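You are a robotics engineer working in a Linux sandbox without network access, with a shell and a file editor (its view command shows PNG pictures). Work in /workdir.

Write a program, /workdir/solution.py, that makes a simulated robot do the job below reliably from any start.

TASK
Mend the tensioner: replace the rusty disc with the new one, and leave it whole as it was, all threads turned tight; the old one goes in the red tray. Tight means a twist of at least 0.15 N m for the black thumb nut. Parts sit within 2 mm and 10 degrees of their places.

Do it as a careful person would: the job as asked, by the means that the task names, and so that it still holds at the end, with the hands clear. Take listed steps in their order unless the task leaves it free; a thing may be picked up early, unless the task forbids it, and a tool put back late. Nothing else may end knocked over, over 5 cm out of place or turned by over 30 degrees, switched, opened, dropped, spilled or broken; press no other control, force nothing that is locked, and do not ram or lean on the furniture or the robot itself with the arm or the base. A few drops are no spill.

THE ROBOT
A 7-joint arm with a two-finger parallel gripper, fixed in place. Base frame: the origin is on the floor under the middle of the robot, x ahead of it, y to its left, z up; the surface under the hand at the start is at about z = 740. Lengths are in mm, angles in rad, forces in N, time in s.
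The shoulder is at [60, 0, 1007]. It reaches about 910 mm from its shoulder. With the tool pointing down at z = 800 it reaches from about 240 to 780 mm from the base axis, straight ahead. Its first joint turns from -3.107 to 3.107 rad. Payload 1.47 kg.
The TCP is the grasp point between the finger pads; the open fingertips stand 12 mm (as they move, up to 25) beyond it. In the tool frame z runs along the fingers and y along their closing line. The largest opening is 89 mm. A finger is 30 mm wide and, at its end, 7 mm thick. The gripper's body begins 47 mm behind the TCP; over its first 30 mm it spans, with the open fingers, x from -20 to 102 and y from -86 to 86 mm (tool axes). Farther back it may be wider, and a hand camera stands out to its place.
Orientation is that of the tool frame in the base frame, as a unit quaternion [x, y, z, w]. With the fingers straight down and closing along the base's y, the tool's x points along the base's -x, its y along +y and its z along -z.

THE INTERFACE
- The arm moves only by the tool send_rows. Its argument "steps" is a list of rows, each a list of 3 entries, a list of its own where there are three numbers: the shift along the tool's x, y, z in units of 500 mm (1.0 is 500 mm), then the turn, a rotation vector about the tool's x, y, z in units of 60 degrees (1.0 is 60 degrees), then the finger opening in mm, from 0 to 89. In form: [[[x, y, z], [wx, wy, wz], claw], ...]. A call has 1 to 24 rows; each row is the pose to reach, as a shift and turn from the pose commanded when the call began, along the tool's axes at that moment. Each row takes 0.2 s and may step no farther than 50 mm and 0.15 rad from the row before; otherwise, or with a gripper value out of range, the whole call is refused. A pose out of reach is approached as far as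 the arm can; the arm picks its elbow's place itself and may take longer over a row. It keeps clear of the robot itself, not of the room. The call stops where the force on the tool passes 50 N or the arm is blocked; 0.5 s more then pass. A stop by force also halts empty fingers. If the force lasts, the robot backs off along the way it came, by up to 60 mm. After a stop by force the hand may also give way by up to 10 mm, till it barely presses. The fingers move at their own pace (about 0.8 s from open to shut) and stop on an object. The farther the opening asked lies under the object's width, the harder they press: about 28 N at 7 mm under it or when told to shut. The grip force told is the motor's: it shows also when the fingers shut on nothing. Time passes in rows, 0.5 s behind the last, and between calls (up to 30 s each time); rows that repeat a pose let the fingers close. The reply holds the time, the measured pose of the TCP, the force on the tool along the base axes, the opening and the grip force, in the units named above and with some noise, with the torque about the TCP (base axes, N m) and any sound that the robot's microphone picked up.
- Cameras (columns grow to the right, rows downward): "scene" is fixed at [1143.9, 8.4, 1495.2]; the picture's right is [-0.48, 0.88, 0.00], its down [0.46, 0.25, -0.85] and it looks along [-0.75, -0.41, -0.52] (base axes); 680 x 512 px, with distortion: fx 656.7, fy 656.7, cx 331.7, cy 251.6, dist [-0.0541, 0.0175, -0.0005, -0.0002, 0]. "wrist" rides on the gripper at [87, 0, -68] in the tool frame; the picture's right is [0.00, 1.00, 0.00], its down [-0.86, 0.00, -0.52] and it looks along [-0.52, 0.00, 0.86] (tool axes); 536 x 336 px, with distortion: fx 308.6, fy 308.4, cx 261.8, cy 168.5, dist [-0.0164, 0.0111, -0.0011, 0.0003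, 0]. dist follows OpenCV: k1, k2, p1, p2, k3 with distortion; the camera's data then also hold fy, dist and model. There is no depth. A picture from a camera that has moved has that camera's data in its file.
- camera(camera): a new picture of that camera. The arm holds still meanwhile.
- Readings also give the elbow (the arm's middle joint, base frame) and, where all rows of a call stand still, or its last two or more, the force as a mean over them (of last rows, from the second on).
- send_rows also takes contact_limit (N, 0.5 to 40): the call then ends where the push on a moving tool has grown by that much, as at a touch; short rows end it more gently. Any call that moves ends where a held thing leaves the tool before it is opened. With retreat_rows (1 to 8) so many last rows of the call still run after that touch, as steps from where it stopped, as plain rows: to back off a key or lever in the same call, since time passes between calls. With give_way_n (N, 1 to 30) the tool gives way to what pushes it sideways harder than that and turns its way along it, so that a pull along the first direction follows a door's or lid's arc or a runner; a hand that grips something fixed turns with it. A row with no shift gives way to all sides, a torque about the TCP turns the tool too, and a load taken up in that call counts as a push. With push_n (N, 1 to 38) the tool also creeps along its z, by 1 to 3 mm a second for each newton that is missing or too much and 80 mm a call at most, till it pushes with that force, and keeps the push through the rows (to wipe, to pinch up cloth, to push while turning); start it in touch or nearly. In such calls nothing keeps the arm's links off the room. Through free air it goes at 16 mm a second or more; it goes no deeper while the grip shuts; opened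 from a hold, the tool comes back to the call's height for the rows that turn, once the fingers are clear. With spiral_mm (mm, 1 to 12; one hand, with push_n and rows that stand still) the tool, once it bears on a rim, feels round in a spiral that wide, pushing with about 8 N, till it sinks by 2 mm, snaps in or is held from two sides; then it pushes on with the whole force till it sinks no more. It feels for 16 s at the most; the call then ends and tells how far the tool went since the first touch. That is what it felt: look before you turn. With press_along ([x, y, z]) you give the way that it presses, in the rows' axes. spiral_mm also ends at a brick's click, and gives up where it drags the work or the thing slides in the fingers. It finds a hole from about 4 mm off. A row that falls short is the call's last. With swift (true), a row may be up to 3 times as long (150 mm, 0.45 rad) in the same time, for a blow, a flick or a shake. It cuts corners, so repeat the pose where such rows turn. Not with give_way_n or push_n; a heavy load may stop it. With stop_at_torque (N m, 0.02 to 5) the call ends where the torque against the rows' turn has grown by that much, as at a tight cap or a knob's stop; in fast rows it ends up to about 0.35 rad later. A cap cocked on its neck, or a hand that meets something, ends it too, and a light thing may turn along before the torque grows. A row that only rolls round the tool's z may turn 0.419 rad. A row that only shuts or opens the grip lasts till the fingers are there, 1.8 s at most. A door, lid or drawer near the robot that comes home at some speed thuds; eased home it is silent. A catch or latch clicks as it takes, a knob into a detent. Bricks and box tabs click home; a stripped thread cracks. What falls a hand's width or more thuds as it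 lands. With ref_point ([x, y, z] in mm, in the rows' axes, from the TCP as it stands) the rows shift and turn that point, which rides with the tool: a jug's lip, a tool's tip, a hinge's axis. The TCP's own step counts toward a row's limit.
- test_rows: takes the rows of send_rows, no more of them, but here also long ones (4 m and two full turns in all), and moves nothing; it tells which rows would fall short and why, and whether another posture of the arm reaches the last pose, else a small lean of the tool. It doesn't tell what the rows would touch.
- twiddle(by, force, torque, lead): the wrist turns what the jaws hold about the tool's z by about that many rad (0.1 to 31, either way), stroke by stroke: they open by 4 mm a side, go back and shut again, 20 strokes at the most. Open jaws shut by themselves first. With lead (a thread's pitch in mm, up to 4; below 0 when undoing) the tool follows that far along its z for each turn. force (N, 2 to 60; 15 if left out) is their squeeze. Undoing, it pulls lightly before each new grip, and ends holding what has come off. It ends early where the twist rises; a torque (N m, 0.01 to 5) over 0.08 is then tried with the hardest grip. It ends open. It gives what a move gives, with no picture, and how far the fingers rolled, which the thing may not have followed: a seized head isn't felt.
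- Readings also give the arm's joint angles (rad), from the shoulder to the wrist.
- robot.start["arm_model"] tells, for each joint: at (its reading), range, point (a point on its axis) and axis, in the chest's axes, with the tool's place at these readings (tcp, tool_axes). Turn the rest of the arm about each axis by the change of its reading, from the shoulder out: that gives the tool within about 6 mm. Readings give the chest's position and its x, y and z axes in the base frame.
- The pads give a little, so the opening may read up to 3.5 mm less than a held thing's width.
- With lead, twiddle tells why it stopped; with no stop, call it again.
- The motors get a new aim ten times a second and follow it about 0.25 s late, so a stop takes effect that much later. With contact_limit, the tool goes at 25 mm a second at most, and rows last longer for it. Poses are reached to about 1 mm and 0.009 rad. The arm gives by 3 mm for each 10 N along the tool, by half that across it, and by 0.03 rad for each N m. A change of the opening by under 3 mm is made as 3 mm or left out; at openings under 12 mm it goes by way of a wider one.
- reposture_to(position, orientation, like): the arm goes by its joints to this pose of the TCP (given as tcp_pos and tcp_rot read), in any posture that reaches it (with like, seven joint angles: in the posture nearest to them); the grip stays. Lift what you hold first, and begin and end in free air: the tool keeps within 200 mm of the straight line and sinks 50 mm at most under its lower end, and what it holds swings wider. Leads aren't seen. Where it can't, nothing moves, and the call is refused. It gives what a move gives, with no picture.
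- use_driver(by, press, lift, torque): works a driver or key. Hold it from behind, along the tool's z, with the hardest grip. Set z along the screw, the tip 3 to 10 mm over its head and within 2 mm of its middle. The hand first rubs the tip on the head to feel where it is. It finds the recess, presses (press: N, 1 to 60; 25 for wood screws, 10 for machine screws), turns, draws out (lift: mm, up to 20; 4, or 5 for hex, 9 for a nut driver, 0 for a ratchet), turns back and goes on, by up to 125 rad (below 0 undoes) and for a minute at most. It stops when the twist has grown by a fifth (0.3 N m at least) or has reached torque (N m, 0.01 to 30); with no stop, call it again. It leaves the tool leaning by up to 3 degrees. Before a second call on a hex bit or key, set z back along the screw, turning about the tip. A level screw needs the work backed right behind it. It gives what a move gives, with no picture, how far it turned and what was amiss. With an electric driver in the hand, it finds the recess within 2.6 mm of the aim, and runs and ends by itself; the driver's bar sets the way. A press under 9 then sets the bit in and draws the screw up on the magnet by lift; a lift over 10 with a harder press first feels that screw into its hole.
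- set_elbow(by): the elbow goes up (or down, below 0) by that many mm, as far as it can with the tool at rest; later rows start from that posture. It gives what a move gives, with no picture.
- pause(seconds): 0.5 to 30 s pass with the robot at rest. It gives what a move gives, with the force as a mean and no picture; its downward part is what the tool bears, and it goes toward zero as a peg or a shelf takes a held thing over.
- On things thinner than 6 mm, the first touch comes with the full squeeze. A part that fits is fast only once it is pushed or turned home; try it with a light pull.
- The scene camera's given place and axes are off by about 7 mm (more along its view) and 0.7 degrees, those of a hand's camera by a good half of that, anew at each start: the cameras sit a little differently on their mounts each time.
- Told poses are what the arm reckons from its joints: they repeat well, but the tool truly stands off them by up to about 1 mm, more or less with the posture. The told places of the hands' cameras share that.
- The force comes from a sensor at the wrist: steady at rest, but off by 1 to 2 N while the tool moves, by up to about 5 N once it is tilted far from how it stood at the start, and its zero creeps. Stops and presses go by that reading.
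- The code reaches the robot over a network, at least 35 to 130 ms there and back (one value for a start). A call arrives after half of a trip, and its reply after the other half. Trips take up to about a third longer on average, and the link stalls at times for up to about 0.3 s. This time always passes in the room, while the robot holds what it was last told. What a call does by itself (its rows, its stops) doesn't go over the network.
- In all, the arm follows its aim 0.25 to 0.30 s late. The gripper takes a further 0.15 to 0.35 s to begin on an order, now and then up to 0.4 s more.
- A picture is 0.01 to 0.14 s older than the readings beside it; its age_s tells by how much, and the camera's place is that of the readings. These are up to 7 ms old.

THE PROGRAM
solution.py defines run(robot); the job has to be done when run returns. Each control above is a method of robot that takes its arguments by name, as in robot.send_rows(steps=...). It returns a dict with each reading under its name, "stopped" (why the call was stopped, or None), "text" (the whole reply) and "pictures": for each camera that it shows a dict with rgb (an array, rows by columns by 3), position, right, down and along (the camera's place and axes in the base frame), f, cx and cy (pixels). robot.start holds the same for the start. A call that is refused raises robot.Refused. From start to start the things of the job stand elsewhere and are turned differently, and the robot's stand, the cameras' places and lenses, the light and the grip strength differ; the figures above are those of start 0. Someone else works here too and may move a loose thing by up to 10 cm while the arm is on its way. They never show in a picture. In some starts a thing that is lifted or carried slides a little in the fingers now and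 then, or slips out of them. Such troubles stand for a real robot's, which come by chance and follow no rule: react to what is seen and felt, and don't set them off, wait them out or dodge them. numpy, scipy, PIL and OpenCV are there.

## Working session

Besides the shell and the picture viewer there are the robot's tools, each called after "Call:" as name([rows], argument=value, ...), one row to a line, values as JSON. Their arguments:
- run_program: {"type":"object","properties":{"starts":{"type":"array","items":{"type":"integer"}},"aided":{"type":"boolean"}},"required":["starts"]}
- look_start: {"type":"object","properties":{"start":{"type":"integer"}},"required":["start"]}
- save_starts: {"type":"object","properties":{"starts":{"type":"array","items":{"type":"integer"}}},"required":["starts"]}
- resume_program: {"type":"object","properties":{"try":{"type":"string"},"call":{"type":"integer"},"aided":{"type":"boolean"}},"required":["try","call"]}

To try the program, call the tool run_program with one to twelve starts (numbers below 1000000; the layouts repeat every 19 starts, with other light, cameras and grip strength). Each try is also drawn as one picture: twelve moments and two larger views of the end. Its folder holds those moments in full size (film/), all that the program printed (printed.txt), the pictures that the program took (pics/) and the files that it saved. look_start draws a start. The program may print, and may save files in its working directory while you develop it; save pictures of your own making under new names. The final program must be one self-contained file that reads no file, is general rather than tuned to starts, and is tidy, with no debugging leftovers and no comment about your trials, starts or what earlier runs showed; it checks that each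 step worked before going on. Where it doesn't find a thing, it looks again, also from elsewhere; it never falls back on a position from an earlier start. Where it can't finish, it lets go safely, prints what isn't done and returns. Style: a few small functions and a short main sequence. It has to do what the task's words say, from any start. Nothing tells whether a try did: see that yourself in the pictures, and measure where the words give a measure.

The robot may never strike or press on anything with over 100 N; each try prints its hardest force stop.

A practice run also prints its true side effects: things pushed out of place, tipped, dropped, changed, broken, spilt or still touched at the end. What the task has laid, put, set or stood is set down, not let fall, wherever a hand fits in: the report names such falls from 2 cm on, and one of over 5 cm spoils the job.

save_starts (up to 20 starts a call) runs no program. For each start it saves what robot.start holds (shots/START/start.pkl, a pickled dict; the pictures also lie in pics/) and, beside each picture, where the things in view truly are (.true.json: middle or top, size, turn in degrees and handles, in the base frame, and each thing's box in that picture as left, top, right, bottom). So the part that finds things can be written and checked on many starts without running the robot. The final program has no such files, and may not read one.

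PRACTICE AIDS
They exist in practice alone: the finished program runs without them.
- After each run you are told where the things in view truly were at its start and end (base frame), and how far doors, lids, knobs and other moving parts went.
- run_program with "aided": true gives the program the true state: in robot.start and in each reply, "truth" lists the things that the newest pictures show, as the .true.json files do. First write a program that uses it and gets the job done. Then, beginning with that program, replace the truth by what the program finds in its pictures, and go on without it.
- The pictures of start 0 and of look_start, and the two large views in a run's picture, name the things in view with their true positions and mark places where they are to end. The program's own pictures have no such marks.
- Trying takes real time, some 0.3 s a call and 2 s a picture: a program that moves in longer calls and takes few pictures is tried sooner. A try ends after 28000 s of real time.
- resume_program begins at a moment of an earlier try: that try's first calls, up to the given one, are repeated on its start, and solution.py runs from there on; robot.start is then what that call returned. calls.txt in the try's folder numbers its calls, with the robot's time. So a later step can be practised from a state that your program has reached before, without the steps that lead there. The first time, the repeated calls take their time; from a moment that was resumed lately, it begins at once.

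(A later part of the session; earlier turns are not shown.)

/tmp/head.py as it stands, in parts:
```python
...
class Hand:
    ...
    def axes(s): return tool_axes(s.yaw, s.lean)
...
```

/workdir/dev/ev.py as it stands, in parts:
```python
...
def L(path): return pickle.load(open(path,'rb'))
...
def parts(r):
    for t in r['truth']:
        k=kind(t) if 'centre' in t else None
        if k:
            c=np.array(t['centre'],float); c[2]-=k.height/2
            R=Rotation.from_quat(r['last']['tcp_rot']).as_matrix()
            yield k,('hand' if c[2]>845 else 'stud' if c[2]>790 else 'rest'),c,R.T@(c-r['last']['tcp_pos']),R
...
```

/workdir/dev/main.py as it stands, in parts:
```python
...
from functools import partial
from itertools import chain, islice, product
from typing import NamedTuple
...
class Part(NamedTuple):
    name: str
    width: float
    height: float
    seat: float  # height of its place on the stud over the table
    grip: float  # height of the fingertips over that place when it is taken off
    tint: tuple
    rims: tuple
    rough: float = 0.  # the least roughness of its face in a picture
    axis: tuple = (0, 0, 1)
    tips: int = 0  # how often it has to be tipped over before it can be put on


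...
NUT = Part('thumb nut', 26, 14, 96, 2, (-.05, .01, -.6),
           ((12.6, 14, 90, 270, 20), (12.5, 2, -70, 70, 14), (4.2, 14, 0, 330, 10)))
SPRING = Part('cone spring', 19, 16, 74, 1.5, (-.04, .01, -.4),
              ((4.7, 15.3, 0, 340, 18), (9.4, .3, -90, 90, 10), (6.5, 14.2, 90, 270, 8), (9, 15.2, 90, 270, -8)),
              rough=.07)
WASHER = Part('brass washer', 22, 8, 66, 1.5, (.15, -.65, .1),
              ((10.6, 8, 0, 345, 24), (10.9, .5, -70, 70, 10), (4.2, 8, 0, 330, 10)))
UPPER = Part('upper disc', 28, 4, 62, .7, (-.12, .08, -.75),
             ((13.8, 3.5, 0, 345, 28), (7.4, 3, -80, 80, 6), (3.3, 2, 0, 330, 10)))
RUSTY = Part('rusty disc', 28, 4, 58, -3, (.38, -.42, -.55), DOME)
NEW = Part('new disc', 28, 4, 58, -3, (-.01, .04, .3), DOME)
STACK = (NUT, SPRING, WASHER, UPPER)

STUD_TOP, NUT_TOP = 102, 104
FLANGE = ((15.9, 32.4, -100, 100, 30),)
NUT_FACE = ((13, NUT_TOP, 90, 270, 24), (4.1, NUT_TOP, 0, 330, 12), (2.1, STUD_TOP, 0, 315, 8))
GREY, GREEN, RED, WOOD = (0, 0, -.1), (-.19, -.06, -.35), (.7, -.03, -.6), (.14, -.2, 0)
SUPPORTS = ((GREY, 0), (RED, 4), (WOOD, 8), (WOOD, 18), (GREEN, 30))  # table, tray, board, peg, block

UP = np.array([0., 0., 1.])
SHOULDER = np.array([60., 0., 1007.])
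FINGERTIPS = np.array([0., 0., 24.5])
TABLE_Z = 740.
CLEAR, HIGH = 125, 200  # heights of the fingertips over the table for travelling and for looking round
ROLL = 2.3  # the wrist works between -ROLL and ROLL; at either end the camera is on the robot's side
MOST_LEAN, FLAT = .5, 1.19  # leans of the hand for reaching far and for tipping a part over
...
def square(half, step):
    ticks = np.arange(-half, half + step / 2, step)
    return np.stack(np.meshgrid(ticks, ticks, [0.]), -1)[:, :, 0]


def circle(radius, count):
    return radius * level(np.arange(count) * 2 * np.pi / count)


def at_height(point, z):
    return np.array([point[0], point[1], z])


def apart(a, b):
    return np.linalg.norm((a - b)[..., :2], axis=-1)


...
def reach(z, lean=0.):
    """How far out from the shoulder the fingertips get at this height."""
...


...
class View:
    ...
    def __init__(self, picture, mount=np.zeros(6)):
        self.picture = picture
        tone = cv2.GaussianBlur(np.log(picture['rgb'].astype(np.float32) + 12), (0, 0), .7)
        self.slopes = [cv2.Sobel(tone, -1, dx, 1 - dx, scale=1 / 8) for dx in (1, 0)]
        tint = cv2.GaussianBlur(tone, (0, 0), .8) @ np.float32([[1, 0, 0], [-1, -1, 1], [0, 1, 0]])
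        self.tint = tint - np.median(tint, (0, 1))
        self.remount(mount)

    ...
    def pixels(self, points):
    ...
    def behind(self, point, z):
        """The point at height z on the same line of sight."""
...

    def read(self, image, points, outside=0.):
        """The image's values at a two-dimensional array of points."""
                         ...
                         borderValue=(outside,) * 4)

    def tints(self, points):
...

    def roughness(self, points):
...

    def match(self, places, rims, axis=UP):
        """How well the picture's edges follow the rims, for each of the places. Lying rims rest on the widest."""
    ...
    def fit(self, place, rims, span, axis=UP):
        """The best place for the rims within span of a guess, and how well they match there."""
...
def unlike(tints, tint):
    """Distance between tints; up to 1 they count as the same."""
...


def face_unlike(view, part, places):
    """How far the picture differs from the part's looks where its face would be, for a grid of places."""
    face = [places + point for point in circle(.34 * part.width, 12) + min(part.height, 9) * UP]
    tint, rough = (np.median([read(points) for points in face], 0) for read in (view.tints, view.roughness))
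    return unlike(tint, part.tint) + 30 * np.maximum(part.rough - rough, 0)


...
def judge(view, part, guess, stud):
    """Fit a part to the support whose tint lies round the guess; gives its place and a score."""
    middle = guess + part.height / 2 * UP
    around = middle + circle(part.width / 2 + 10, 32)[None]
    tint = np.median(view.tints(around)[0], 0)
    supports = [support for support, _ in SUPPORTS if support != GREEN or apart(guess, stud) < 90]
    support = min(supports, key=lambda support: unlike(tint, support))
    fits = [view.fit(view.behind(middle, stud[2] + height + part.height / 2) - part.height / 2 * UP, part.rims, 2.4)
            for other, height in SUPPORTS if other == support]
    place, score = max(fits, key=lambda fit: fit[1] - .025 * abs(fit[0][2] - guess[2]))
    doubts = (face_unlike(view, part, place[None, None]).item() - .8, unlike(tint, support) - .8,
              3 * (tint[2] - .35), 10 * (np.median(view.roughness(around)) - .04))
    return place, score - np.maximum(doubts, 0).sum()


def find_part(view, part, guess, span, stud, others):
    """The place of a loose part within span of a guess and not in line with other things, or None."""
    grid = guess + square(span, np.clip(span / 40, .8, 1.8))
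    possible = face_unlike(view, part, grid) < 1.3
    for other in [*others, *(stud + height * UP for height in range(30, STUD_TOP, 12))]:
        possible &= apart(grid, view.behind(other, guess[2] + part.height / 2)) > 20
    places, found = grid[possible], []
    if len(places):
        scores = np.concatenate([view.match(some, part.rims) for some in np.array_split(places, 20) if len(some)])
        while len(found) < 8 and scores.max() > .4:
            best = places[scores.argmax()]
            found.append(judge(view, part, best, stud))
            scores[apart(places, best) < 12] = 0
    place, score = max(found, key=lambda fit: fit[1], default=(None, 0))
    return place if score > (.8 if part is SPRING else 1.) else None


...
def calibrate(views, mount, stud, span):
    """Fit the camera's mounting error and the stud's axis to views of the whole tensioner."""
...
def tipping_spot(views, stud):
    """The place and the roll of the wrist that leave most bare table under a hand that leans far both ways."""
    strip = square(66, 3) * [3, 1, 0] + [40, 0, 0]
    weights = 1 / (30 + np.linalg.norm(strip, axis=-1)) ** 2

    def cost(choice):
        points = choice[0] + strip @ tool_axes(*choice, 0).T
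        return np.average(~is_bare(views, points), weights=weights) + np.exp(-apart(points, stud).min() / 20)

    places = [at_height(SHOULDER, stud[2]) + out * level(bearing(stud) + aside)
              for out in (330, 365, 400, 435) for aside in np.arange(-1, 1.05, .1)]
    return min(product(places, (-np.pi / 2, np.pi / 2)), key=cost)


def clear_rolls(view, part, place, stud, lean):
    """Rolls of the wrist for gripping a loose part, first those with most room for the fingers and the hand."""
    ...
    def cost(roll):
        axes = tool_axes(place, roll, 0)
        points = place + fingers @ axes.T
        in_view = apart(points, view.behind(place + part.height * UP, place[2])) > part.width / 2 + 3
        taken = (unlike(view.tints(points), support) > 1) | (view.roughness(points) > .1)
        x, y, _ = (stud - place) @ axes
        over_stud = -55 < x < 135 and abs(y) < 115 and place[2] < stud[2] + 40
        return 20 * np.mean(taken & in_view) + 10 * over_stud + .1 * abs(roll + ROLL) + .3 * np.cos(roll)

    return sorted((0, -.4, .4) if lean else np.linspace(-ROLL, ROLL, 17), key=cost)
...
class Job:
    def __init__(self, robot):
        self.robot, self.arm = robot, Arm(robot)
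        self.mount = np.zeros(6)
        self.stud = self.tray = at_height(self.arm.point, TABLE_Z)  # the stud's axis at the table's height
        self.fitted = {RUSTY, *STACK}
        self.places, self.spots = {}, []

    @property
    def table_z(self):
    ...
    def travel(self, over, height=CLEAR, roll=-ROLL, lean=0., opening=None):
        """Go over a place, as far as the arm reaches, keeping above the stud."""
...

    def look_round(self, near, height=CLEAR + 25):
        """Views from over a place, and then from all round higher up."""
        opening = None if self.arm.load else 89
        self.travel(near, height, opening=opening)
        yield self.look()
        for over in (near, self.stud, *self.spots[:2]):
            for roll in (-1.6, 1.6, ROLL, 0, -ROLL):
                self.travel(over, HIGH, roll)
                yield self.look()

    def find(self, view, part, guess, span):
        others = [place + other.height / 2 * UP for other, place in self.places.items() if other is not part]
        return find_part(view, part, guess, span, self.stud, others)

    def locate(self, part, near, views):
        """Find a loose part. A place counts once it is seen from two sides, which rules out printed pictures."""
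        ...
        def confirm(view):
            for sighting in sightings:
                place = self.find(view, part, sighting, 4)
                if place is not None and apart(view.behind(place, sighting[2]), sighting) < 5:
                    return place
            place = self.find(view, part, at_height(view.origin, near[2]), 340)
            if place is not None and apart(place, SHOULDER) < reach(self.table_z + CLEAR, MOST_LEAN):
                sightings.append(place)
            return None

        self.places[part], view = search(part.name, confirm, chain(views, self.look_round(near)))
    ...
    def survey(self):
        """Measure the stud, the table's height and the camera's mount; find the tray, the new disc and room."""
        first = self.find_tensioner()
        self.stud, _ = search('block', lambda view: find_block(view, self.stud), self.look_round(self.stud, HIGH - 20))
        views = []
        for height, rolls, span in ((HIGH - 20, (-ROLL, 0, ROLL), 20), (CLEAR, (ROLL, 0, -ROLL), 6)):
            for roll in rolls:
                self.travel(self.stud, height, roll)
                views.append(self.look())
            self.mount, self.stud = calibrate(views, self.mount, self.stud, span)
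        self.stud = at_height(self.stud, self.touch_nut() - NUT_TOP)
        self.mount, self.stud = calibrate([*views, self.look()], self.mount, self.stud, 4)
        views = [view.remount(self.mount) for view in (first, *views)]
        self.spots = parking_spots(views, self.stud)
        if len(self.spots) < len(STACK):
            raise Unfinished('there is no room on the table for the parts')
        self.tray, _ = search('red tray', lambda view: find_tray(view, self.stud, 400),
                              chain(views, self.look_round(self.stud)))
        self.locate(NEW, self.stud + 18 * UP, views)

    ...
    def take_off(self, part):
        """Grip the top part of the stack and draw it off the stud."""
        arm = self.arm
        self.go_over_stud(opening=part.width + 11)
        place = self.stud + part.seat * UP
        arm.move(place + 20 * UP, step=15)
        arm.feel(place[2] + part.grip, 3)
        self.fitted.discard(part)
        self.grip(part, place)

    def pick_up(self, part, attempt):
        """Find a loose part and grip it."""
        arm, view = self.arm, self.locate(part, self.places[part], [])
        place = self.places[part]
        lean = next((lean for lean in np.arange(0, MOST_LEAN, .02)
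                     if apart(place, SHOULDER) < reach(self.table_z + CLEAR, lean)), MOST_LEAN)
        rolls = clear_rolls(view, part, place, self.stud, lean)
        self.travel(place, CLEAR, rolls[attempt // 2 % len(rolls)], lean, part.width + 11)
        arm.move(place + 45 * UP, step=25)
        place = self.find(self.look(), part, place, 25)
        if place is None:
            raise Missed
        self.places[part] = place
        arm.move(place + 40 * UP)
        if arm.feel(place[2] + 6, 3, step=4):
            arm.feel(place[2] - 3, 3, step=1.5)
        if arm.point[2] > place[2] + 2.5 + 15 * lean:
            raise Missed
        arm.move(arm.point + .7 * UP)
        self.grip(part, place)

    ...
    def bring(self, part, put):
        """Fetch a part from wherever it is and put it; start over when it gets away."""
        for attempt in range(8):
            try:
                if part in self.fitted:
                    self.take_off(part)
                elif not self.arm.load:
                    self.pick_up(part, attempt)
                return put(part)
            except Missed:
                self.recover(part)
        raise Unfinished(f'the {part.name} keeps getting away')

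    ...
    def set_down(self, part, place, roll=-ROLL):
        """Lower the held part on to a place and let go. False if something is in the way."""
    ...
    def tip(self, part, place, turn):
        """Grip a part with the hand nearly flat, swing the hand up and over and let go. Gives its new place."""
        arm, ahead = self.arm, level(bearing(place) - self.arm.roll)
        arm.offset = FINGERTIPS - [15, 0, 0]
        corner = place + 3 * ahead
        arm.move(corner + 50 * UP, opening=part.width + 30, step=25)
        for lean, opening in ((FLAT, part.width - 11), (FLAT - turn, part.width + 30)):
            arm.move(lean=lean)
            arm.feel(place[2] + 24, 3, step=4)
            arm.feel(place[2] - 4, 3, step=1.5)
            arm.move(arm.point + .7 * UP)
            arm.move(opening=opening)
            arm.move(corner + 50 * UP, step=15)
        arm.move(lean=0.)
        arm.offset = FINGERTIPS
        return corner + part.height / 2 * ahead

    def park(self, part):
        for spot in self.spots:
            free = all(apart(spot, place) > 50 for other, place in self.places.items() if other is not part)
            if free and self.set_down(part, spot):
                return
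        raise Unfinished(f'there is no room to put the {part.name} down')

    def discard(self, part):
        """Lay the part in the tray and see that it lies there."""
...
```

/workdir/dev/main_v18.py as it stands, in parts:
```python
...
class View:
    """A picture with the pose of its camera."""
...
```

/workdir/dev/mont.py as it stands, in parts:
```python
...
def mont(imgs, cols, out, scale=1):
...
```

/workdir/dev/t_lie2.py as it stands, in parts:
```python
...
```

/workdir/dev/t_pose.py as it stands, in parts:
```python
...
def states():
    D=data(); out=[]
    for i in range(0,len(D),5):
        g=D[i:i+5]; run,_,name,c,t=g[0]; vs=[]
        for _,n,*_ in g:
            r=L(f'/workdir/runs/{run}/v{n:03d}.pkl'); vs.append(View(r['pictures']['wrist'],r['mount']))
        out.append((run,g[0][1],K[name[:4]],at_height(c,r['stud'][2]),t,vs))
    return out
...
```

View /tmp/m.png

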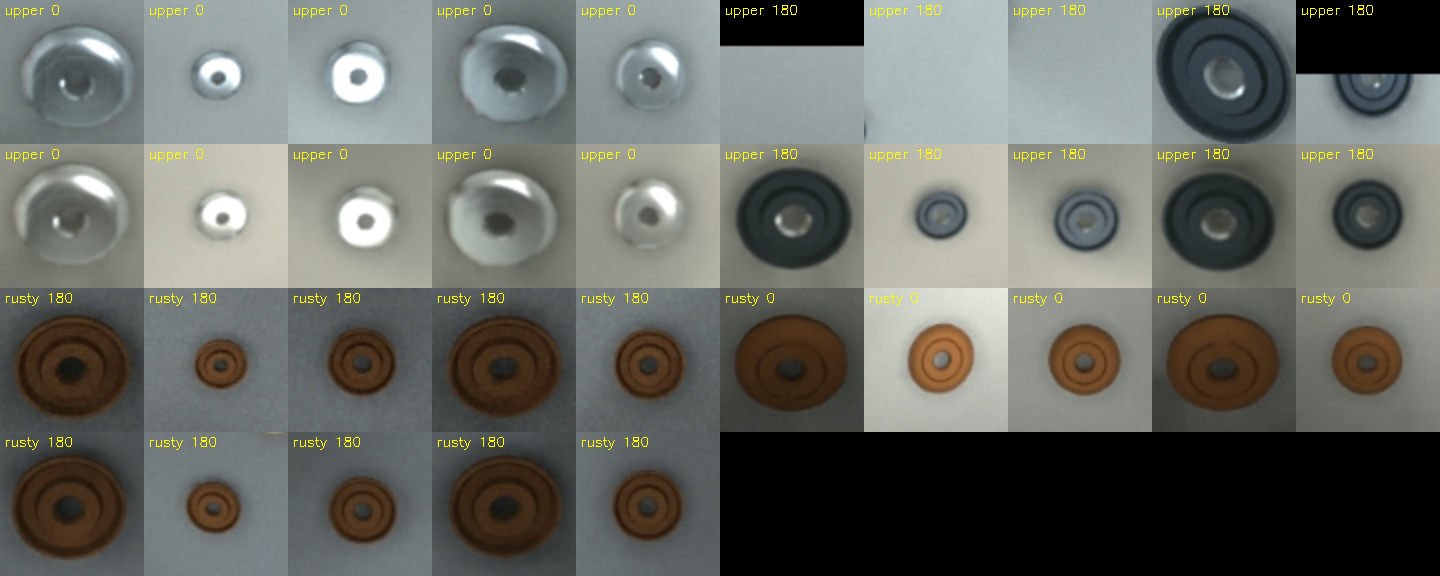

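```bash
cd /workdir/dev; python - <<'EOF'
s=open('main.py').read()
def rep(a,b,n=1):
    global s
    assert s.count(a)==n,(a,s.count(a)); s=s.replace(a,b)
rep('''    axis: tuple = (0, 0, 1)
    tips: int = 0  # how often it has to be tipped over before it can be put on
''','''    least: float = 1.  # the least score of its rims in a picture
    axis: tuple = (0, 0, 1)
    tips: tuple = ()  # the angles by which it has to be tipped over to stand as it should


def on_its_side(part, least, radius, stations, arc, count):
    """The looks of a part that lies on its side, for all headings."""
    rims = tuple((radius, station, -arc, arc, count) for station in stations)
    return [part._replace(height=part.width, rims=rims, least=least, axis=(np.cos(heading), np.sin(heading), 0),
                          tips=(np.pi / 2,)) for heading in np.arange(8) * np.pi / 8]
''')
rep('''              rough=.07)''','''              rough=.07, least=.8)''')
rep('''STACK = (NUT, SPRING, WASHER, UPPER)
''','''STACK = (NUT, SPRING, WASHER, UPPER)

HUB_UP = ((12.6, 11, 90, 270, 20), (12.6, .3, -70, 70, 14), (4.2, 14, 0, 330, 10), (7.5, 14, -90, 90, 8))
BASE_UP = ((9.3, 15, 0, 345, 20), (7.3, 15, 0, 345, 12), (4.7, .7, 110, 250, 6))
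FALLEN = {  # how each part may look after a fall; the two steel discs differ only in the way they lie
    NUT: [NUT, NUT._replace(rims=HUB_UP, least=.75, tips=(np.pi / 2,) * 2),
          *on_its_side(NUT, .75, 12.6, (-5.5, 5.5), 100, 16)],
    SPRING: [SPRING, SPRING._replace(rims=BASE_UP, least=.85, tips=(np.pi / 2,) * 2),
             *on_its_side(SPRING, .5, 9, np.arange(-6, 7, 1.5), 60, 5)],
    WASHER: [WASHER, *on_its_side(WASHER, .7, 10.8, (-4, 4), 100, 16)],
    UPPER: [UPPER, NEW._replace(least=.65, tips=(1.83,))],
    NEW: [NEW._replace(least=.65), UPPER._replace(tips=(1.83,))],
    RUSTY: [RUSTY]}
''')
rep('''    fits = [view.fit(view.behind(middle, stud[2] + height + part.height / 2) - part.height / 2 * UP, part.rims, 2.4)
            for other, height in SUPPORTS if other == support]
''','''    guesses = [view.behind(middle, stud[2] + height + part.height / 2) - part.height / 2 * UP
               for other, height in SUPPORTS if other == support]
    fits = [view.fit(place, part.rims, 2.4, part.axis) for place in guesses]
''')
rep('''        scores = np.concatenate([view.match(some, part.rims) for some in np.array_split(places, 20) if len(some)])
''','''        batches = np.array_split(places, 1 + len(places) // 5000)
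        scores = np.concatenate([view.match(batch, part.rims, part.axis) for batch in batches])
''')
rep('''    return place if score > (.8 if part is SPRING else 1.) else None
''','''    return place if score > part.least else None


def best_look(views, looks, place):
    """The look that fits a part best in all the views together."""
    places = place + square(7, .5).reshape(-1, 3)

    def score(look):
        scores = [view.match(places, look.rims, look.axis) - np.maximum(face_unlike(view, look, places[None]), .8)
                  for view in views]
        return np.mean(scores, 0).max() - look.least

    return max(looks, key=score)
''')
rep('''    strip = square(66, 3) * [3, 1, 0] + [40, 0, 0]
    weights = 1 / (30 + np.linalg.norm(strip, axis=-1)) ** 2
''','''    strip = square(75, 2.5) * [3, 1, 0] - [60, 0, 0]
    weights = np.where((np.abs(strip) < [150, 50, 1]).all(-1), 1, .1)
''')
rep('''for out in (330, 365, 400, 435) for aside''','''for out in (435, 400, 365, 330) for aside''')
rep('''        return 20 * np.mean(taken & in_view) + 10 * over_stud + .1 * abs(roll + ROLL) + .3 * np.cos(roll)
''','''        end_on = abs(axes[:, 1] @ part.axis)
        return 20 * np.mean(taken & in_view) + 10 * over_stud + 40 * end_on + .1 * abs(roll + ROLL) + .3 * np.cos(roll)
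''')
rep('''        self.places, self.spots = {}, []
''','''        self.places, self.spots = {}, []
        self.looks = {}  # for each part that has fallen, the ways it may lie
''')
rep('''        return find_part(view, part, guess, span, self.stud, others)
''','''        places = (find_part(view, look, guess, span, self.stud, others) for look in self.looks.get(part, [part]))
        return next((place for place in places if place is not None), None)
''')
rep('''            self.mount, self.stud = calibrate(views, self.mount, self.stud, span)
''','''            self.mount, self.stud = calibrate(views, self.mount, self.stud, span)
''')
rep('''            for roll in rolls:
                self.travel(self.stud, height, roll)
                views.append(self.look())
''','''            views += self.look_from(self.stud, height, rolls)
''')
rep('''    def look_round(self, near, height=CLEAR + 25):''','''    def look_from(self, over, height, rolls):
        for roll in rolls:
            self.travel(over, height, roll)
            yield self.look()

    def look_round(self, near, height=CLEAR + 25):''')
rep('''            for roll in (-1.6, 1.6, ROLL, 0, -ROLL):
                self.travel(over, HIGH, roll)
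                yield self.look()
''','''            yield from self.look_from(over, HIGH, (-1.6, 1.6, ROLL, 0, -ROLL))
''')
rep('''    def pick_up(self, part, attempt):
        """Find a loose part and grip it."""
        arm, view = self.arm, self.locate(part, self.places[part], [])
        place = self.places[part]
''','''    def fetch(self, part, attempt):
        """Find a loose part and pick it up; one that has fallen the wrong way up is turned over first."""
        view, look = self.locate(part, self.places[part], []), part
        if part in self.looks:
            views = list(self.look_from(self.places[part], CLEAR, (ROLL, 0, -ROLL)))
            look = best_look(views, FALLEN[part], self.places[part])
            self.looks[part] = [look]
        self.pick_up(part, look, view, attempt)
        if look.tips:
            self.turn_over(part, look.tips)
            raise Missed

    def pick_up(self, part, look, view, attempt):
        """Grip a loose part after a close look at it; later attempts come from other sides."""
        arm, place = self.arm, self.places[part]
''')
rep('clear_rolls(view, part, place, self.stud, lean)\n        self.travel','clear_rolls(view, look, place, self.stud, lean)\n        self.travel')
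rep('self.pick_up(part, attempt)','self.fetch(part, attempt)')
rep('for attempt in range(8):','for attempt in range(12):')
rep('''        self.fitted.discard(part)
        if self.arm.load and apart''','''        if self.arm.load or part in self.looks:
            self.looks[part] = FALLEN[part]
        self.fitted.discard(part)
        if self.arm.load and apart''')
rep('''        corner = place + 3 * ahead
''','''        corner = place + (part.width / 2 - 11) * ahead
''')
rep('''    def park(self, part):''','''    def turn_over(self, part, tips):
        """Put the held part down where the hand has room and tip it over there."""
        views = list(self.look_from(self.stud, HIGH, (-ROLL, -1, 1, ROLL)))
        if self.set_down(part, *tipping_spot(views, self.stud)):
            for turn in tips:
                self.places[part] = self.tip(part, self.places[part], turn)

    def park(self, part):''')
rep('chain, islice, product','chain, product')
open('main.py','w').write(s)
EOF
cat > t_pose3.py <<'EOF'
from t_pose import *
import time
for run,n,part,place,t,vs in sorted(states(),key=lambda s:(s[2].name,s[4])):
    if run=='021_start3' and n==235: continue
    stud=L(f'/workdir/runs/{run}/v{n:03d}.pkl')['stud']
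    b=best_look([vs[i] for i in (1,2,4)],FALLEN[part],place)
    print(run[4:],n,part.name[:6],'%3d'%t,'-> %2d'%FALLEN[part].index(b),end=' | ')
    for i in (0,3):
        p=find_part(vs[i],b,place,25,stud,[]); print('None' if p is None else np.round(p-place,0),end=' ')
    print('|',end=' '); t0=time.time()
    for i in (1,2,4):
        for k,l in enumerate(FALLEN[part]):
            p=find_part(vs[i],l,at_height(vs[i].origin,place[2]),340,stud,[])
            if p is not None: break
        print('None' if p is None else '%d:%.0f'%(k,np.linalg.norm(p-place)),end=' ')
    print('%.0fs'%(time.time()-t0))
EOF
python t_pose3.py
```

```text
start9 307 brass   90 ->  8 | None None | None None 5:2 19s
start0 551 brass   90 ->  3 | [-1. -0.  0.] None | 1:3 None 2:2 11s
start16 559 brass   90 ->  8 | [-0. -1.  0.] None | None None 1:1 16s
start7 560 brass   90 ->  6 | [-1.  0.  0.] None | 5:296 2:295 None 15s
start0 587 brass  180 ->  0 | [-0.  1.  0.] [-1.  1.  0.] | 0:1 0:1 0:1 2s
start16 595 brass  180 ->  0 | [-0. -1.  0.] [-1. -0.  0.] | None 0:1 0:1 9s
start7 596 brass  180 ->  0 | [-1.  1.  0.] [-1.  1.  0.] | 0:2 0:1 0:2 3s
start0 269 cone s   0 ->  0 | [-0. -0.  0.] [-1. -1.  0.] | 0:2 0:1 0:1 3s
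start7 314 cone s   0 ->  0 | [-1.  0.  0.] [-2.  0.  0.] | 0:2 0:1 0:2 3s
start0 233 cone s  90 ->  4 | [-0.  1.  0.] [0. 1. 0.] | 0:133 0:291 0:131 3s
start16 199 cone s  90 ->  3 | [-2. -0.  0.] [-1. -2.  0.] | 0:182 2:2 0:216 4s
start16 235 cone s  90 ->  6 | [-1.  0.  0.] [-0.  2.  0.] | 0:206 0:4 0:234 2s
start16 271 cone s  90 ->  5 | [2. 1. 0.] [2. 4. 0.] | 0:218 0:5 0:245 2s
start16 307 cone s  90 ->  5 | [1. 0. 0.] [2. 3. 0.] | 0:229 0:5 0:256 3s
start7 206 cone s  90 ->  6 | [-1. -3.  0.] [-0. -2.  0.] | 0:4 0:3 0:4 3s
start7 278 cone s  90 ->  7 | [1. 2. 0.] [-0.  1.  0.] | 0:6 1:270 0:2 3s
start0 197 cone s 122 ->  4 | [2. 3. 0.] [-1.  4.  0.] | 0:119 2:60 0:118 4s
start0 305 cone s 122 ->  3 | [4. 1. 0.] [-1.  0.  0.] | 0:155 0:284 1:140 4s
start7 242 cone s 180 ->  1 | [-2.  1.  0.] [-2.  1.  0.] | 0:7 0:6 0:2 2s
start16 661 rusty    0 ->  0 | [-0. -1.  0.] [-0. -0.  0.] | 0:1 0:1 0:1 2s
start0 650 rusty  180 ->  0 | [-1. -0.  0.] [-1. -0.  0.] | 0:2 0:1 0:1 2s
start7 659 rusty  180 ->  0 | [-1.  0.  0.] [-1.  0.  0.] | 0:2 0:2 0:1 2s
start0 482 thumb    0 ->  0 | [-1. -1.  0.] [-0. -1.  0.] | 0:2 0:1 0:1 4s
start16 487 thumb    0 ->  0 | [-0. -1.  0.] [-0. -1.  0.] | 0:266 0:1 0:1 4s
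start7 491 thumb    0 ->  0 | [-1.  0.  0.] [-1.  0.  0.] | 0:2 0:73 0:1 4s
start0 374 thumb   90 ->  4 | [-0. -0.  0.] [1. 0. 0.] | 0:2 1:5 0:42 6s
start0 446 thumb   90 ->  4 | [-2. -2.  0.] [-1. -1.  0.] | 0:3 1:68 0:62 6s
start16 379 thumb   90 ->  9 | [-1.  0.  0.] [-1. -1.  0.] | 0:228 1:4 0:224 6s
start16 451 thumb   90 ->  9 | [ 2. -1.  0.] [ 1. -1.  0.] | 0:254 1:3 0:249 6s
start7 383 thumb   90 ->  6 | [-1.  1.  0.] [-2.  1.  0.] | 1:6 0:94 0:3 7s
start7 455 thumb   90 ->  7 | [ 0. -1.  0.] [ 0. -1.  0.] | 1:6 0:82 0:83 7s
start0 410 thumb  180 ->  1 | [-0. -0.  0.] [-1. -0.  0.] | 0:2 0:1 0:0 5s
start16 415 thumb  180 ->  1 | [-0.  0.  0.] [-0. -0.  0.] | 0:244 0:1 0:1 4s
start7 419 thumb  180 ->  1 | [-1.  1.  0.] [-1.  1.  0.] | 0:2 0:0 0:2 5s
start3 199 upper    0 ->  1 | [-0.  0.  0.] [-1.  0.  0.] | 0:205 1:2 0:209 3s
start9 199 upper    0 ->  1 | [ 1. -0.  0.] [ 1. -1.  0.] | 1:1 1:2 0:260 5s
start9 235 upper  180 ->  0 | [ 0. -1.  0.] [ 1. -1.  0.] | 0:3 0:2 0:2 2s
```

```bash
cd /workdir/dev; cat > t_pose4.py <<'EOF'
from t_pose import *
for run,n,part,place,t,vs in sorted(states(),key=lambda s:(s[2].name,s[4])):
    if part is not WASHER or t!=90: continue
    b=best_look([vs[i] for i in (1,2,4)],FALLEN[part],place)
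    for v in vs:
        p,sc=v.fit(place,b.rims,2.4,b.axis)
        face=[p[None,None]+q for q in circle(.34*22,12)+9*UP]
        face2=[p[None,None]+q for q in circle(3,12)+13*UP]
        print(run[4:],'%.2f'%sc,np.median([v.tints(f) for f in face],0)[0,0],'%.2f'%face_unlike(v,b,p[None,None]).item(), np.median([v.tints(f) for f in face2],0)[0,0], '%.2f'%unlike(np.median([v.tints(f) for f in face2],0)[0,0],b.tint))
EOF
python t_pose4.py
```

```text
start9 0.51 [ 0.17 -0.63 -0.44] 0.69 [ 0.16 -0.66 -0.39] 0.62
start9 0.65 [ 0.09 -0.23 -0.09] 1.87 [ 0.08 -0.41  0.03] 1.09
start9 0.51 [ 0.05 -0.25 -0.19] 1.87 [ 0.09 -0.36 -0.38] 1.45
start9 0.20 [ 0.16 -0.54 -0.55] 0.95 [ 0.16 -0.57 -0.56] 0.90
start9 0.46 [ 0.15 -0.43 -0.22] 1.05 [ 0.17 -0.64 -0.16] 0.33
start0 0.96 [ 0.18 -0.6  -0.54] 0.84 [ 0.18 -0.66 -0.55] 0.82
start0 0.97 [ 0.15 -0.5  -0.36] 0.89 [ 0.18 -0.64 -0.12] 0.31
start0 0.88 [ 0.11 -0.25 -0.24] 1.81 [ 0.17 -0.69 -0.3 ] 0.53
start0 0.81 [ 0.16 -0.52 -0.51] 0.96 [ 0.17 -0.6  -0.41] 0.69
start0 0.92 [ 0.17 -0.56 -0.36] 0.70 [ 0.17 -0.63 -0.1 ] 0.27
start16 0.88 [ 0.18 -0.65 -0.51] 0.77 [ 0.18 -0.65 -0.5 ] 0.77
start16 0.83 [ 0.07 -0.18  0.25] 2.11 [ 0.1  -0.4   0.51] 1.22
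start16 0.90 [ 0.09 -0.29 -0.2 ] 1.67 [ 0.14 -0.57 -0.01] 0.36
start16 0.79 [ 0.17 -0.52 -0.5 ] 0.94 [ 0.17 -0.58 -0.5 ] 0.82
start16 0.85 [ 0.16 -0.51 -0.05] 0.63 [ 0.17 -0.63  0.02] 0.14
start7 0.96 [ 0.17 -0.6  -0.56] 0.86 [ 0.18 -0.61 -0.56] 0.85
start7 0.99 [ 0.03 -0.08 -0.25] 2.62 [ 0.18 -0.64 -0.32] 0.55
start7 0.69 [ 0.08 -0.18 -0.26] 2.14 [ 0.18 -0.65 -0.2 ] 0.40
start7 0.76 [ 0.16 -0.49 -0.58] 1.11 [ 0.17 -0.54 -0.5 ] 0.89
start7 0.91 [ 0.16 -0.45 -0.45] 1.11 [ 0.18 -0.54 -0.17] 0.60
```

```bash
cd /workdir/dev; python - <<'EOF'
s=open('main.py').read()
def rep(a,b,n=1):
    global s
    assert s.count(a)==n,(a,s.count(a)); s=s.replace(a,b)
rep('''    face = [places + point for point in circle(.34 * part.width, 12) + min(part.height, 9) * UP]
''','''    radius = .34 * part.width if part.axis[2] else 3
    face = [places + point for point in circle(radius, 12) + min(part.height, 9) * UP]
''')
rep('np.arange(8) * np.pi / 8','np.arange(10) * np.pi / 10')
rep('on_its_side(WASHER, .7,','on_its_side(WASHER, .6,')
open('main.py','w').write(s)
s=open('t_pose3.py').read()
s=s.replace("    b=best_look","""    oth=[]
    for l in open(f'/workdir/runs/{run}/log.txt'):
        if 'TIPSPOT' in l: oth=[np.array(eval(x))+5*UP for x in re.findall(r'array\\((\\[[^]]*\\])\\)',l)]
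    b=best_look""").replace("340,stud,[])","340,stud,oth)")
open('t_pose3.py','w').write(s)
EOF
python t_pose3.py
```

```text
start9 307 brass   90 ->  7 | [ 1. -0.  0.] [ 1. -0.  0.] | 3:299 5:3 6:2 14s
start0 551 brass   90 ->  3 | [-1. -0.  0.] [-1. -0.  0.] | 1:3 2:6 2:2 7s
start16 559 brass   90 -> 10 | [-1. -1.  0.] [-1. -1.  0.] | None 1:8 1:1 12s
start7 560 brass   90 ->  7 | [-1.  0.  0.] [-1.  1.  0.] | 4:2 2:297 6:2 12s
start0 587 brass  180 ->  0 | [-0.  1.  0.] [-1.  1.  0.] | 0:1 0:1 0:1 2s
start16 595 brass  180 ->  0 | [-0. -1.  0.] [-1. -0.  0.] | None 0:1 0:1 10s
start7 596 brass  180 ->  0 | [-1.  1.  0.] [-1.  1.  0.] | 0:2 0:1 0:2 3s
start0 269 cone s   0 ->  0 | [-0. -0.  0.] [-1. -1.  0.] | 0:2 0:1 0:1 3s
start7 314 cone s   0 ->  0 | [-1.  0.  0.] [-2.  0.  0.] | 0:2 0:1 0:2 4s
start0 233 cone s  90 ->  4 | [2. 4. 0.] [-0.  2.  0.] | 0:5 0:291 1:194 3s
start16 199 cone s  90 ->  3 | [-3. -0.  0.] [-3. -2.  0.] | 3:210 2:2 0:324 6s
start16 235 cone s  90 ->  8 | [2. 3. 0.] [1. 1. 0.] | 4:243 0:4 0:2 5s
start16 271 cone s  90 ->  6 | [1. 0. 0.] [2. 4. 0.] | 0:279 0:5 0:340 3s
start16 307 cone s  90 ->  6 | [ 4. -2.  0.] [2. 1. 0.] | 0:281 0:5 1:211 3s
start7 206 cone s  90 ->  7 | [-1. -3.  0.] [-0. -2.  0.] | 0:4 0:3 0:4 3s
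start7 278 cone s  90 ->  6 | [-4.  1.  0.] [-3.  1.  0.] | 0:6 1:270 0:2 3s
start0 197 cone s 122 ->  4 | [5. 2. 0.] [-0.  3.  0.] | 0:5 2:330 1:198 6s
start0 305 cone s 122 ->  3 | [4. 4. 0.] [-0.  1.  0.] | 0:121 0:284 2:274 5s
start7 242 cone s 180 ->  1 | [-2.  1.  0.] [-2.  1.  0.] | 0:7 0:6 0:2 3s
start16 661 rusty    0 ->  0 | [-0. -1.  0.] [-0. -0.  0.] | 0:1 0:1 0:1 3s
start0 650 rusty  180 ->  0 | [-1. -0.  0.] [-1. -0.  0.] | 0:2 0:1 0:1 3s
start7 659 rusty  180 ->  0 | [-1.  0.  0.] [-1.  0.  0.] | 0:2 0:2 0:1 3s
start0 482 thumb    0 ->  0 | [-1. -1.  0.] [-0. -1.  0.] | 0:2 0:1 0:1 5s
start16 487 thumb    0 ->  0 | [-0. -1.  0.] [-0. -1.  0.] | 1:182 0:1 0:1 5s
start7 491 thumb    0 ->  0 | [-1.  0.  0.] [-1.  0.  0.] | 0:2 0:1 0:1 5s
start0 374 thumb   90 ->  4 | None [0. 1. 0.] | 0:2 1:5 1:0 8s
start0 446 thumb   90 ->  4 | [-2. -1.  0.] [-2. -1.  0.] | 0:3 3:291 1:2 10s
start16 379 thumb   90 -> 11 | None [-1. -1.  0.] | 1:217 1:4 0:2 7s
start16 451 thumb   90 -> 11 | [ 2. -1.  0.] [ 2. -1.  0.] | 1:193 1:3 1:319 9s
start7 383 thumb   90 ->  8 | [ 3. -9.  0.] [ 3. -9.  0.] | 1:6 1:7 0:3 9s
start7 455 thumb   90 ->  8 | [  3. -12.   0.] [ 0. -1.  0.] | 1:6 1:4 0:1 8s
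start0 410 thumb  180 ->  1 | [-0. -0.  0.] [-1. -0.  0.] | 0:2 0:1 0:0 5s
start16 415 thumb  180 ->  1 | [-0.  0.  0.] [-0. -0.  0.] | 1:198 0:1 0:1 5s
start7 419 thumb  180 ->  1 | [-1.  1.  0.] [-1.  1.  0.] | 0:2 0:0 0:2 5s
start3 199 upper    0 ->  1 | [-0.  0.  0.] [-1.  0.  0.] | 1:2 1:2 1:1 5s
start9 199 upper    0 ->  1 | [ 1. -0.  0.] [ 1. -1.  0.] | 1:1 1:2 1:2 5s
start9 235 upper  180 ->  0 | [ 0. -1.  0.] [ 1. -1.  0.] | 0:3 0:2 0:2 2s
```

```bash
cd /workdir/dev; cat > t_pose5.py <<'EOF'
from t_pose import *
ims=[]
for run,n,part,place,t,vs in sorted(states(),key=lambda s:(s[2].name,s[4])):
    if part not in (SPRING,NUT,WASHER) or t not in (90,122) or (run,n) not in [('022_start0',233),('022_start16',199),('022_start16',271),('022_start7',278),('022_start16',451),('022_start0',446),('022_start7',560),('021_start9',307)]: continue
    stud=L(f'/workdir/runs/{run}/v{n:03d}.pkl')['stud']
    for l in open(f'/workdir/runs/{run}/log.txt'):
        if 'TIPSPOT' in l: oth=[np.array(eval(x))+5*UP for x in re.findall(r'array\((\[[^]]*\])\)',l)]
    for i in (1,2,4):
        v=vs[i]; res=[]
        for k,l in enumerate(FALLEN[part]):
            p=find_part(v,l,at_height(v.origin,place[2]),340,stud,oth)
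            if p is not None: res.append((judge(v,l,p,stud)[1]-l.least,k,p))
        true=max([r for r in res if apart(r[2],place)<10],default=(-1,),key=lambda r:r[0]); false=max([r for r in res if apart(r[2],place)>=10],default=None,key=lambda r:r[0])
        if false:
            u=v.pixels(false[2]+7*UP).astype(int); im=cv2.copyMakeBorder(v.picture['rgb'],50,50,50,50,0)
            ims.append(lab(cv2.resize(im[u[1]+10:u[1]+90,u[0]+10:u[0]+90],None,fx=2,fy=2),'%s%d %.2f/%.2f'%(part.name[:4],false[1],false[0],true[0])))
mont(ims,8,'/tmp/m.png')
for run,n,part,place,t,vs in states():
    if part is NUT and t==90: print([np.round(np.median([v.tints(place[None,None]+q+9*UP) for q in circle(r,12)],0)[0,0,2],2) for r in (3,6) for v in vs])
EOF
python t_pose5.py | sed 's/np.float32//g'
```

```text
[(-1.06), (-0.84), (-0.86), (-0.85), (-0.73), (-1.0), (-0.86), (-0.88), (-0.89), (-0.78)]
[(-1.13), (-1.03), (-0.81), (-1.06), (-0.94), (-1.07), (-0.89), (-0.81), (-1.03), (-0.9)]
[(-1.1), (-0.15), (-0.69), (-1.0), (-0.41), (-1.07), (-0.19), (-0.69), (-1.02), (-0.5)]
[(-1.16), (0.01), (-0.65), (-1.1), (-0.57), (-1.08), (-0.1), (-0.7), (-1.04), (-0.56)]
[(-1.06), (-0.86), (-0.83), (-0.87), (-0.77), (-1.06), (-0.82), (-0.74), (-0.94), (-0.82)]
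[(-1.23), (-0.86), (-0.78), (-0.96), (-0.84), (-1.11), (-0.86), (-0.77), (-1.03), (-0.92)]
```

View /tmp/m.png

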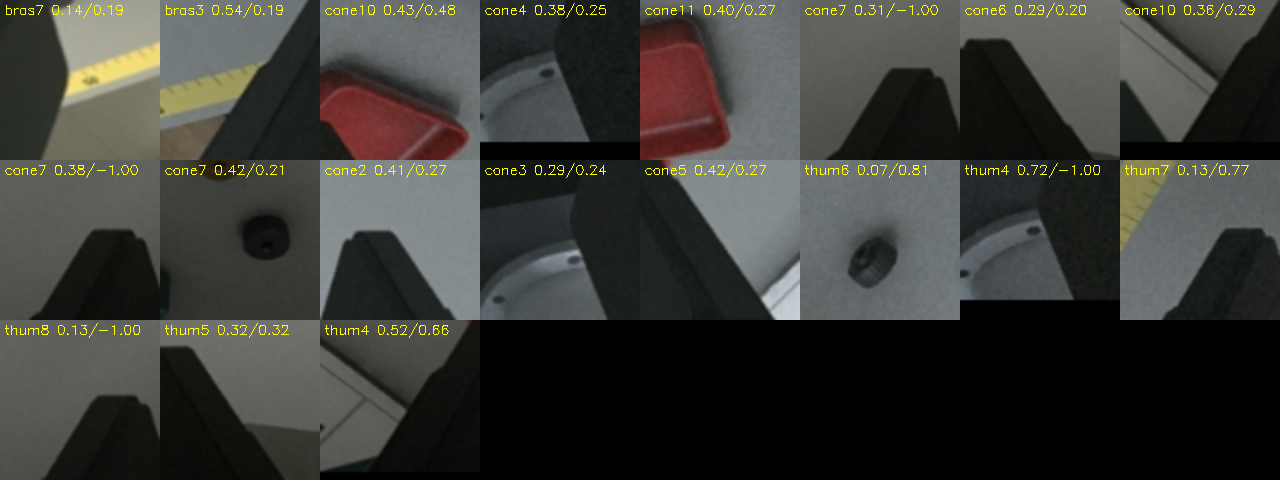

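```bash
cd /workdir/dev; python - <<'EOF'
s=open('main.py').read()
def rep(a,b,n=1):
    global s
    assert s.count(a)==n,(a,s.count(a)); s=s.replace(a,b)
rep('''    radius = .34 * part.width if part.axis[2] else 3
    face = [places + point for point in circle(radius, 12) + min(part.height, 9) * UP]
''','''    ring = circle(.34 * part.width, 12)
    ring -= .6 * np.outer(ring @ part.axis, part.axis)
    face = [places + point for point in ring + min(part.height, 9) * UP]
''')
rep('''    tint = np.median(view.tints(around)[0], 0)
    supports''','''    tints = view.tints(around)[0]
    tint = np.median(tints, 0)
    supports''')
rep('''              3 * (tint[2] - .35), 10 * (np.median(view.roughness(around)) - .04))''','''              3 * (tint[2] - .35), 10 * (np.median(view.roughness(around)) - .04),
              1.5 * (np.mean(unlike(tints, tint) > .7) - .15))''')
rep('''            place = self.find(view, part, at_height(view.origin, near[2]), 340)
            if place is not None and apart(place, SHOULDER) < reach(self.table_z + CLEAR, MOST_LEAN):
                sightings.append(place)
            return None
''','''            for guess, span in ((near, 110), (at_height(view.origin, near[2]), 340)):
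                place = self.find(view, part, guess, span)
                if place is not None and apart(place, SHOULDER) < reach(self.table_z + CLEAR, MOST_LEAN):
                    sightings.append(place)
            return None
''')
open('main.py','w').write(s)
s=open('t_pose3.py').read()
s=s.replace("""        for k,l in enumerate(FALLEN[part]):
            p=find_part(vs[i],l,at_height(vs[i].origin,place[2]),340,stud,oth)
            if p is not None: break
        print('None' if p is None else '%d:%.0f'%(k,np.linalg.norm(p-place)),end=' ')""","""      for g,sp in ((place+[30,20,0],110),(at_height(vs[i].origin,place[2]),340)):
        for k,l in enumerate(FALLEN[part]):
            p=find_part(vs[i],l,g,sp,stud,oth)
            if p is not None: break
        print('-' if p is None else '%d:%.0f'%(k,np.linalg.norm(p-place)),end=' ' if sp==110 else ', ')""").replace("if run=='021_start3' and n==235: continue","if run=='021_start3' and n==235 or part is RUSTY or (part is WASHER and t==180): continue")
open('t_pose3.py','w').write(s)
EOF
python t_pose3.py; cat t_rest.py | head -40
```

```text
start9 307 brass   90 ->  7 | [ 1. -0.  0.] [ 1. -0.  0.] | - -, 6:1 6:1, 6:2 6:2, 22s
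start0 551 brass   90 ->  3 | [-1. -0.  0.] [-1. -0.  0.] | 1:3 1:3, 3:1 3:1, 2:3 2:2, 8s
start16 559 brass   90 -> 10 | [-1. -1.  0.] [-1. -1.  0.] | - -, 8:1 8:1, 1:1 1:1, 19s
start7 560 brass   90 ->  7 | [-1.  0.  0.] [-1.  1.  0.] | 6:3 6:4, 6:2 6:1, 5:3 6:2, 16s
start0 269 cone s   0 ->  0 | [-0. -0.  0.] [-1. -1.  0.] | 0:2 0:2, 0:2 0:1, 0:1 0:1, 2s
start7 314 cone s   0 ->  0 | [-1.  0.  0.] [-2.  0.  0.] | 0:2 0:2, 0:1 0:1, 0:2 0:2, 3s
start0 233 cone s  90 ->  4 | [2. 4. 0.] [-0.  2.  0.] | 0:5 0:5, 2:5 0:291, 2:3 3:4, 5s
start16 199 cone s  90 ->  3 | [-3. -0.  0.] [-3. -2.  0.] | - -, 2:3 2:2, 0:4 1:3, 14s
start16 235 cone s  90 ->  8 | [2. 3. 0.] [1. 1. 0.] | - 4:232, 0:3 0:4, 0:2 0:2, 7s
start16 271 cone s  90 ->  6 | [1. 0. 0.] [2. 4. 0.] | - -, 0:5 0:5, 0:4 0:4, 12s
start16 307 cone s  90 ->  6 | [ 4. -2.  0.] [2. 1. 0.] | - -, 0:5 0:5, 2:1 1:250, 9s
start7 206 cone s  90 ->  7 | [-1. -3.  0.] [-0. -2.  0.] | 0:4 0:4, 0:3 0:3, 0:4 0:4, 2s
start7 278 cone s  90 ->  6 | [-4.  1.  0.] [-3.  1.  0.] | 0:4 0:6, 1:6 2:7, 0:2 0:2, 4s
start0 197 cone s 122 ->  4 | [5. 2. 0.] [-0.  3.  0.] | 0:5 0:5, 2:6 3:3, 2:3 3:2, 7s
start0 305 cone s 122 ->  3 | [4. 4. 0.] [-0.  1.  0.] | 1:7 1:7, 2:4 0:284, 2:3 3:2, 5s
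start7 242 cone s 180 ->  1 | [-2.  1.  0.] [-2.  1.  0.] | 0:7 0:7, 0:2 0:6, 0:2 0:2, 2s
start0 482 thumb    0 ->  0 | [-1. -1.  0.] [-0. -1.  0.] | 0:2 0:2, 0:1 0:1, 0:1 0:1, 3s
start16 487 thumb    0 ->  0 | [-0. -1.  0.] [-0. -1.  0.] | - -, 0:1 0:1, 0:1 0:1, 12s
start7 491 thumb    0 ->  0 | [-1.  0.  0.] [-1.  0.  0.] | 0:2 0:2, 0:1 0:1, 0:1 0:1, 5s
start0 374 thumb   90 ->  4 | [-0.  1.  0.] [0. 1. 0.] | 0:2 0:2, 1:5 1:5, 1:0 1:0, 6s
start0 446 thumb   90 ->  4 | [-2. -1.  0.] [-2. -1.  0.] | 0:3 0:3, 3:3 4:297, 1:2 1:2, 8s
start16 379 thumb   90 -> 11 | [-1.  0.  0.] [-1. -1.  0.] | - 8:357, 1:3 1:4, 0:2 0:2, 13s
start16 451 thumb   90 -> 11 | [ 2. -1.  0.] [ 2. -1.  0.] | - -, 1:3 1:3, 1:1 1:1, 15s
start7 383 thumb   90 ->  8 | [-1.  1.  0.] [-1.  2.  0.] | 1:6 1:6, 1:7 1:7, 0:3 0:3, 6s
start7 455 thumb   90 ->  8 | [ 1. -2.  0.] [ 0. -1.  0.] | 1:6 1:6, 1:4 1:4, 0:1 0:1, 8s
start0 410 thumb  180 ->  1 | [-0. -0.  0.] [-1. -0.  0.] | 0:2 0:2, 0:1 0:1, 0:0 0:0, 5s
start16 415 thumb  180 ->  1 | [-0.  0.  0.] [-0. -0.  0.] | - -, 0:1 0:1, 0:1 0:1, 12s
start7 419 thumb  180 ->  1 | [-1.  1.  0.] [-1.  1.  0.] | 0:2 0:2, 0:0 0:0, 0:2 0:2, 3s
start3 199 upper    0 ->  1 | [-0.  0.  0.] [-1.  0.  0.] | 1:2 1:2, 1:2 1:2, 1:1 1:1, 5s
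start9 199 upper    0 ->  1 | [ 1. -0.  0.] [ 1. -1.  0.] | 1:1 1:1, 1:2 1:2, 1:2 1:2, 7s
start9 235 upper  180 ->  0 | [ 0. -1.  0.] [ 1. -1.  0.] | 0:3 0:3, 0:2 0:2, 0:2 0:2, 2s
from ev import *
from t_hand3 import NEWR
out={}
for i,f in enumerate(sorted(glob.glob('/workdir/runs/01[356]_*/v*.pkl'))):
    r=L(f)
    if 'truth' not in r or r['last'] is None or int(f[-7:-4])<30 or i%2: continue
    v=View(r['pictures']['wrist'],r['mount'])
    for k,w,c,rel,R in parts(r):
        u=v.pixels(c)
        if w!='rest' or k is RUSTY or not(30<u[0]<505 and 30<u[1]<200): continue
        d=np.linalg.norm(v.origin-c); away=(c-v.origin)*[1,1,0]; away/=np.linalg.norm(away)
        for tag,rims in (('old',k.rims),('new',NEWR[k.name])):
            p,s=v.fit(c,rims,6); out.setdefault((k.name,'near' if d<190 else 'far',tag),[]).append(((p-c)@away,apart(p,c),s))
for k in sorted(out):
    x=np.array(out[k]); print(k,len(x),'bias %.1f'%np.median(x[:,0]),'err',np.percentile(x[:,1],[50,95]),'score',np.percentile(x[:,2],[2,10,50]))
```

```bash
cd /workdir/dev; cat > t_reg.py <<'EOF'
from ev import *
import main_v18 as old
O={p.name:p for p in (old.NUT,old.SPRING,old.WASHER,old.UPPER,old.RUSTY,old.NEW)}
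out={}
for i,f in enumerate(sorted(glob.glob('/workdir/runs/01[3568]_*/v*.pkl'))):
    r=L(f)
    if 'truth' not in r or r['last'] is None or int(f[-7:-4])<20: continue
    v=View(r['pictures']['wrist'],r['mount']); stud=r['stud']
    R=Rotation.from_quat(r['last']['tcp_rot']).as_matrix()
    for k,w,c,rel,R in parts(r):
        if w!='rest' or apart(c,np.array(r['last']['tcp_pos']))>12: continue
        d=np.linalg.norm(v.origin-c)
        s0=old.judge(v,O[k.name],c,stud)[1]; s1=judge(v,k,c,stud)[1]
        out.setdefault((k.name,'near' if d<190 else 'far'),[]).append((s0-k.least,s1-k.least,f))
for k in sorted(out):
    x=np.array([a[:2] for a in out[k]]); print(k,len(x),'old',np.percentile(x[:,0],[0,5,50]),'new',np.percentile(x[:,1],[0,5,50]),[a[2][14:] for a in out[k] if a[1]<.05][:4])
EOF
python t_reg.py
```

```text
('brass washer', 'far') 43 old [0.39 0.42 0.58] new [0.39 0.42 0.58] []
('brass washer', 'near') 43 old [0.26 0.39 0.62] new [0.26 0.39 0.62] []
('cone spring', 'far') 51 old [0.05 0.25 0.44] new [0.05 0.25 0.44] []
('cone spring', 'near') 43 old [0.13 0.27 0.49] new [0.13 0.27 0.49] []
('new disc', 'far') 28 old [0.63 0.66 0.73] new [0.63 0.66 0.73] []
('new disc', 'near') 40 old [0.53 0.63 0.84] new [0.44 0.55 0.81] []
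('rusty disc', 'far') 40 old [0.04 0.19 0.27] new [0.04 0.19 0.27] ['018_start57/v155.pkl']
('thumb nut', 'far') 46 old [0.63 0.65 0.78] new [0.63 0.65 0.78] []
('thumb nut', 'near') 42 old [0.29 0.4  0.54] new [0.29 0.4  0.54] []
('upper disc', 'far') 42 old [0.57 0.63 0.85] new [0.57 0.63 0.85] []
('upper disc', 'near') 43 old [0.59 0.63 0.81] new [0.59 0.63 0.81] []
```

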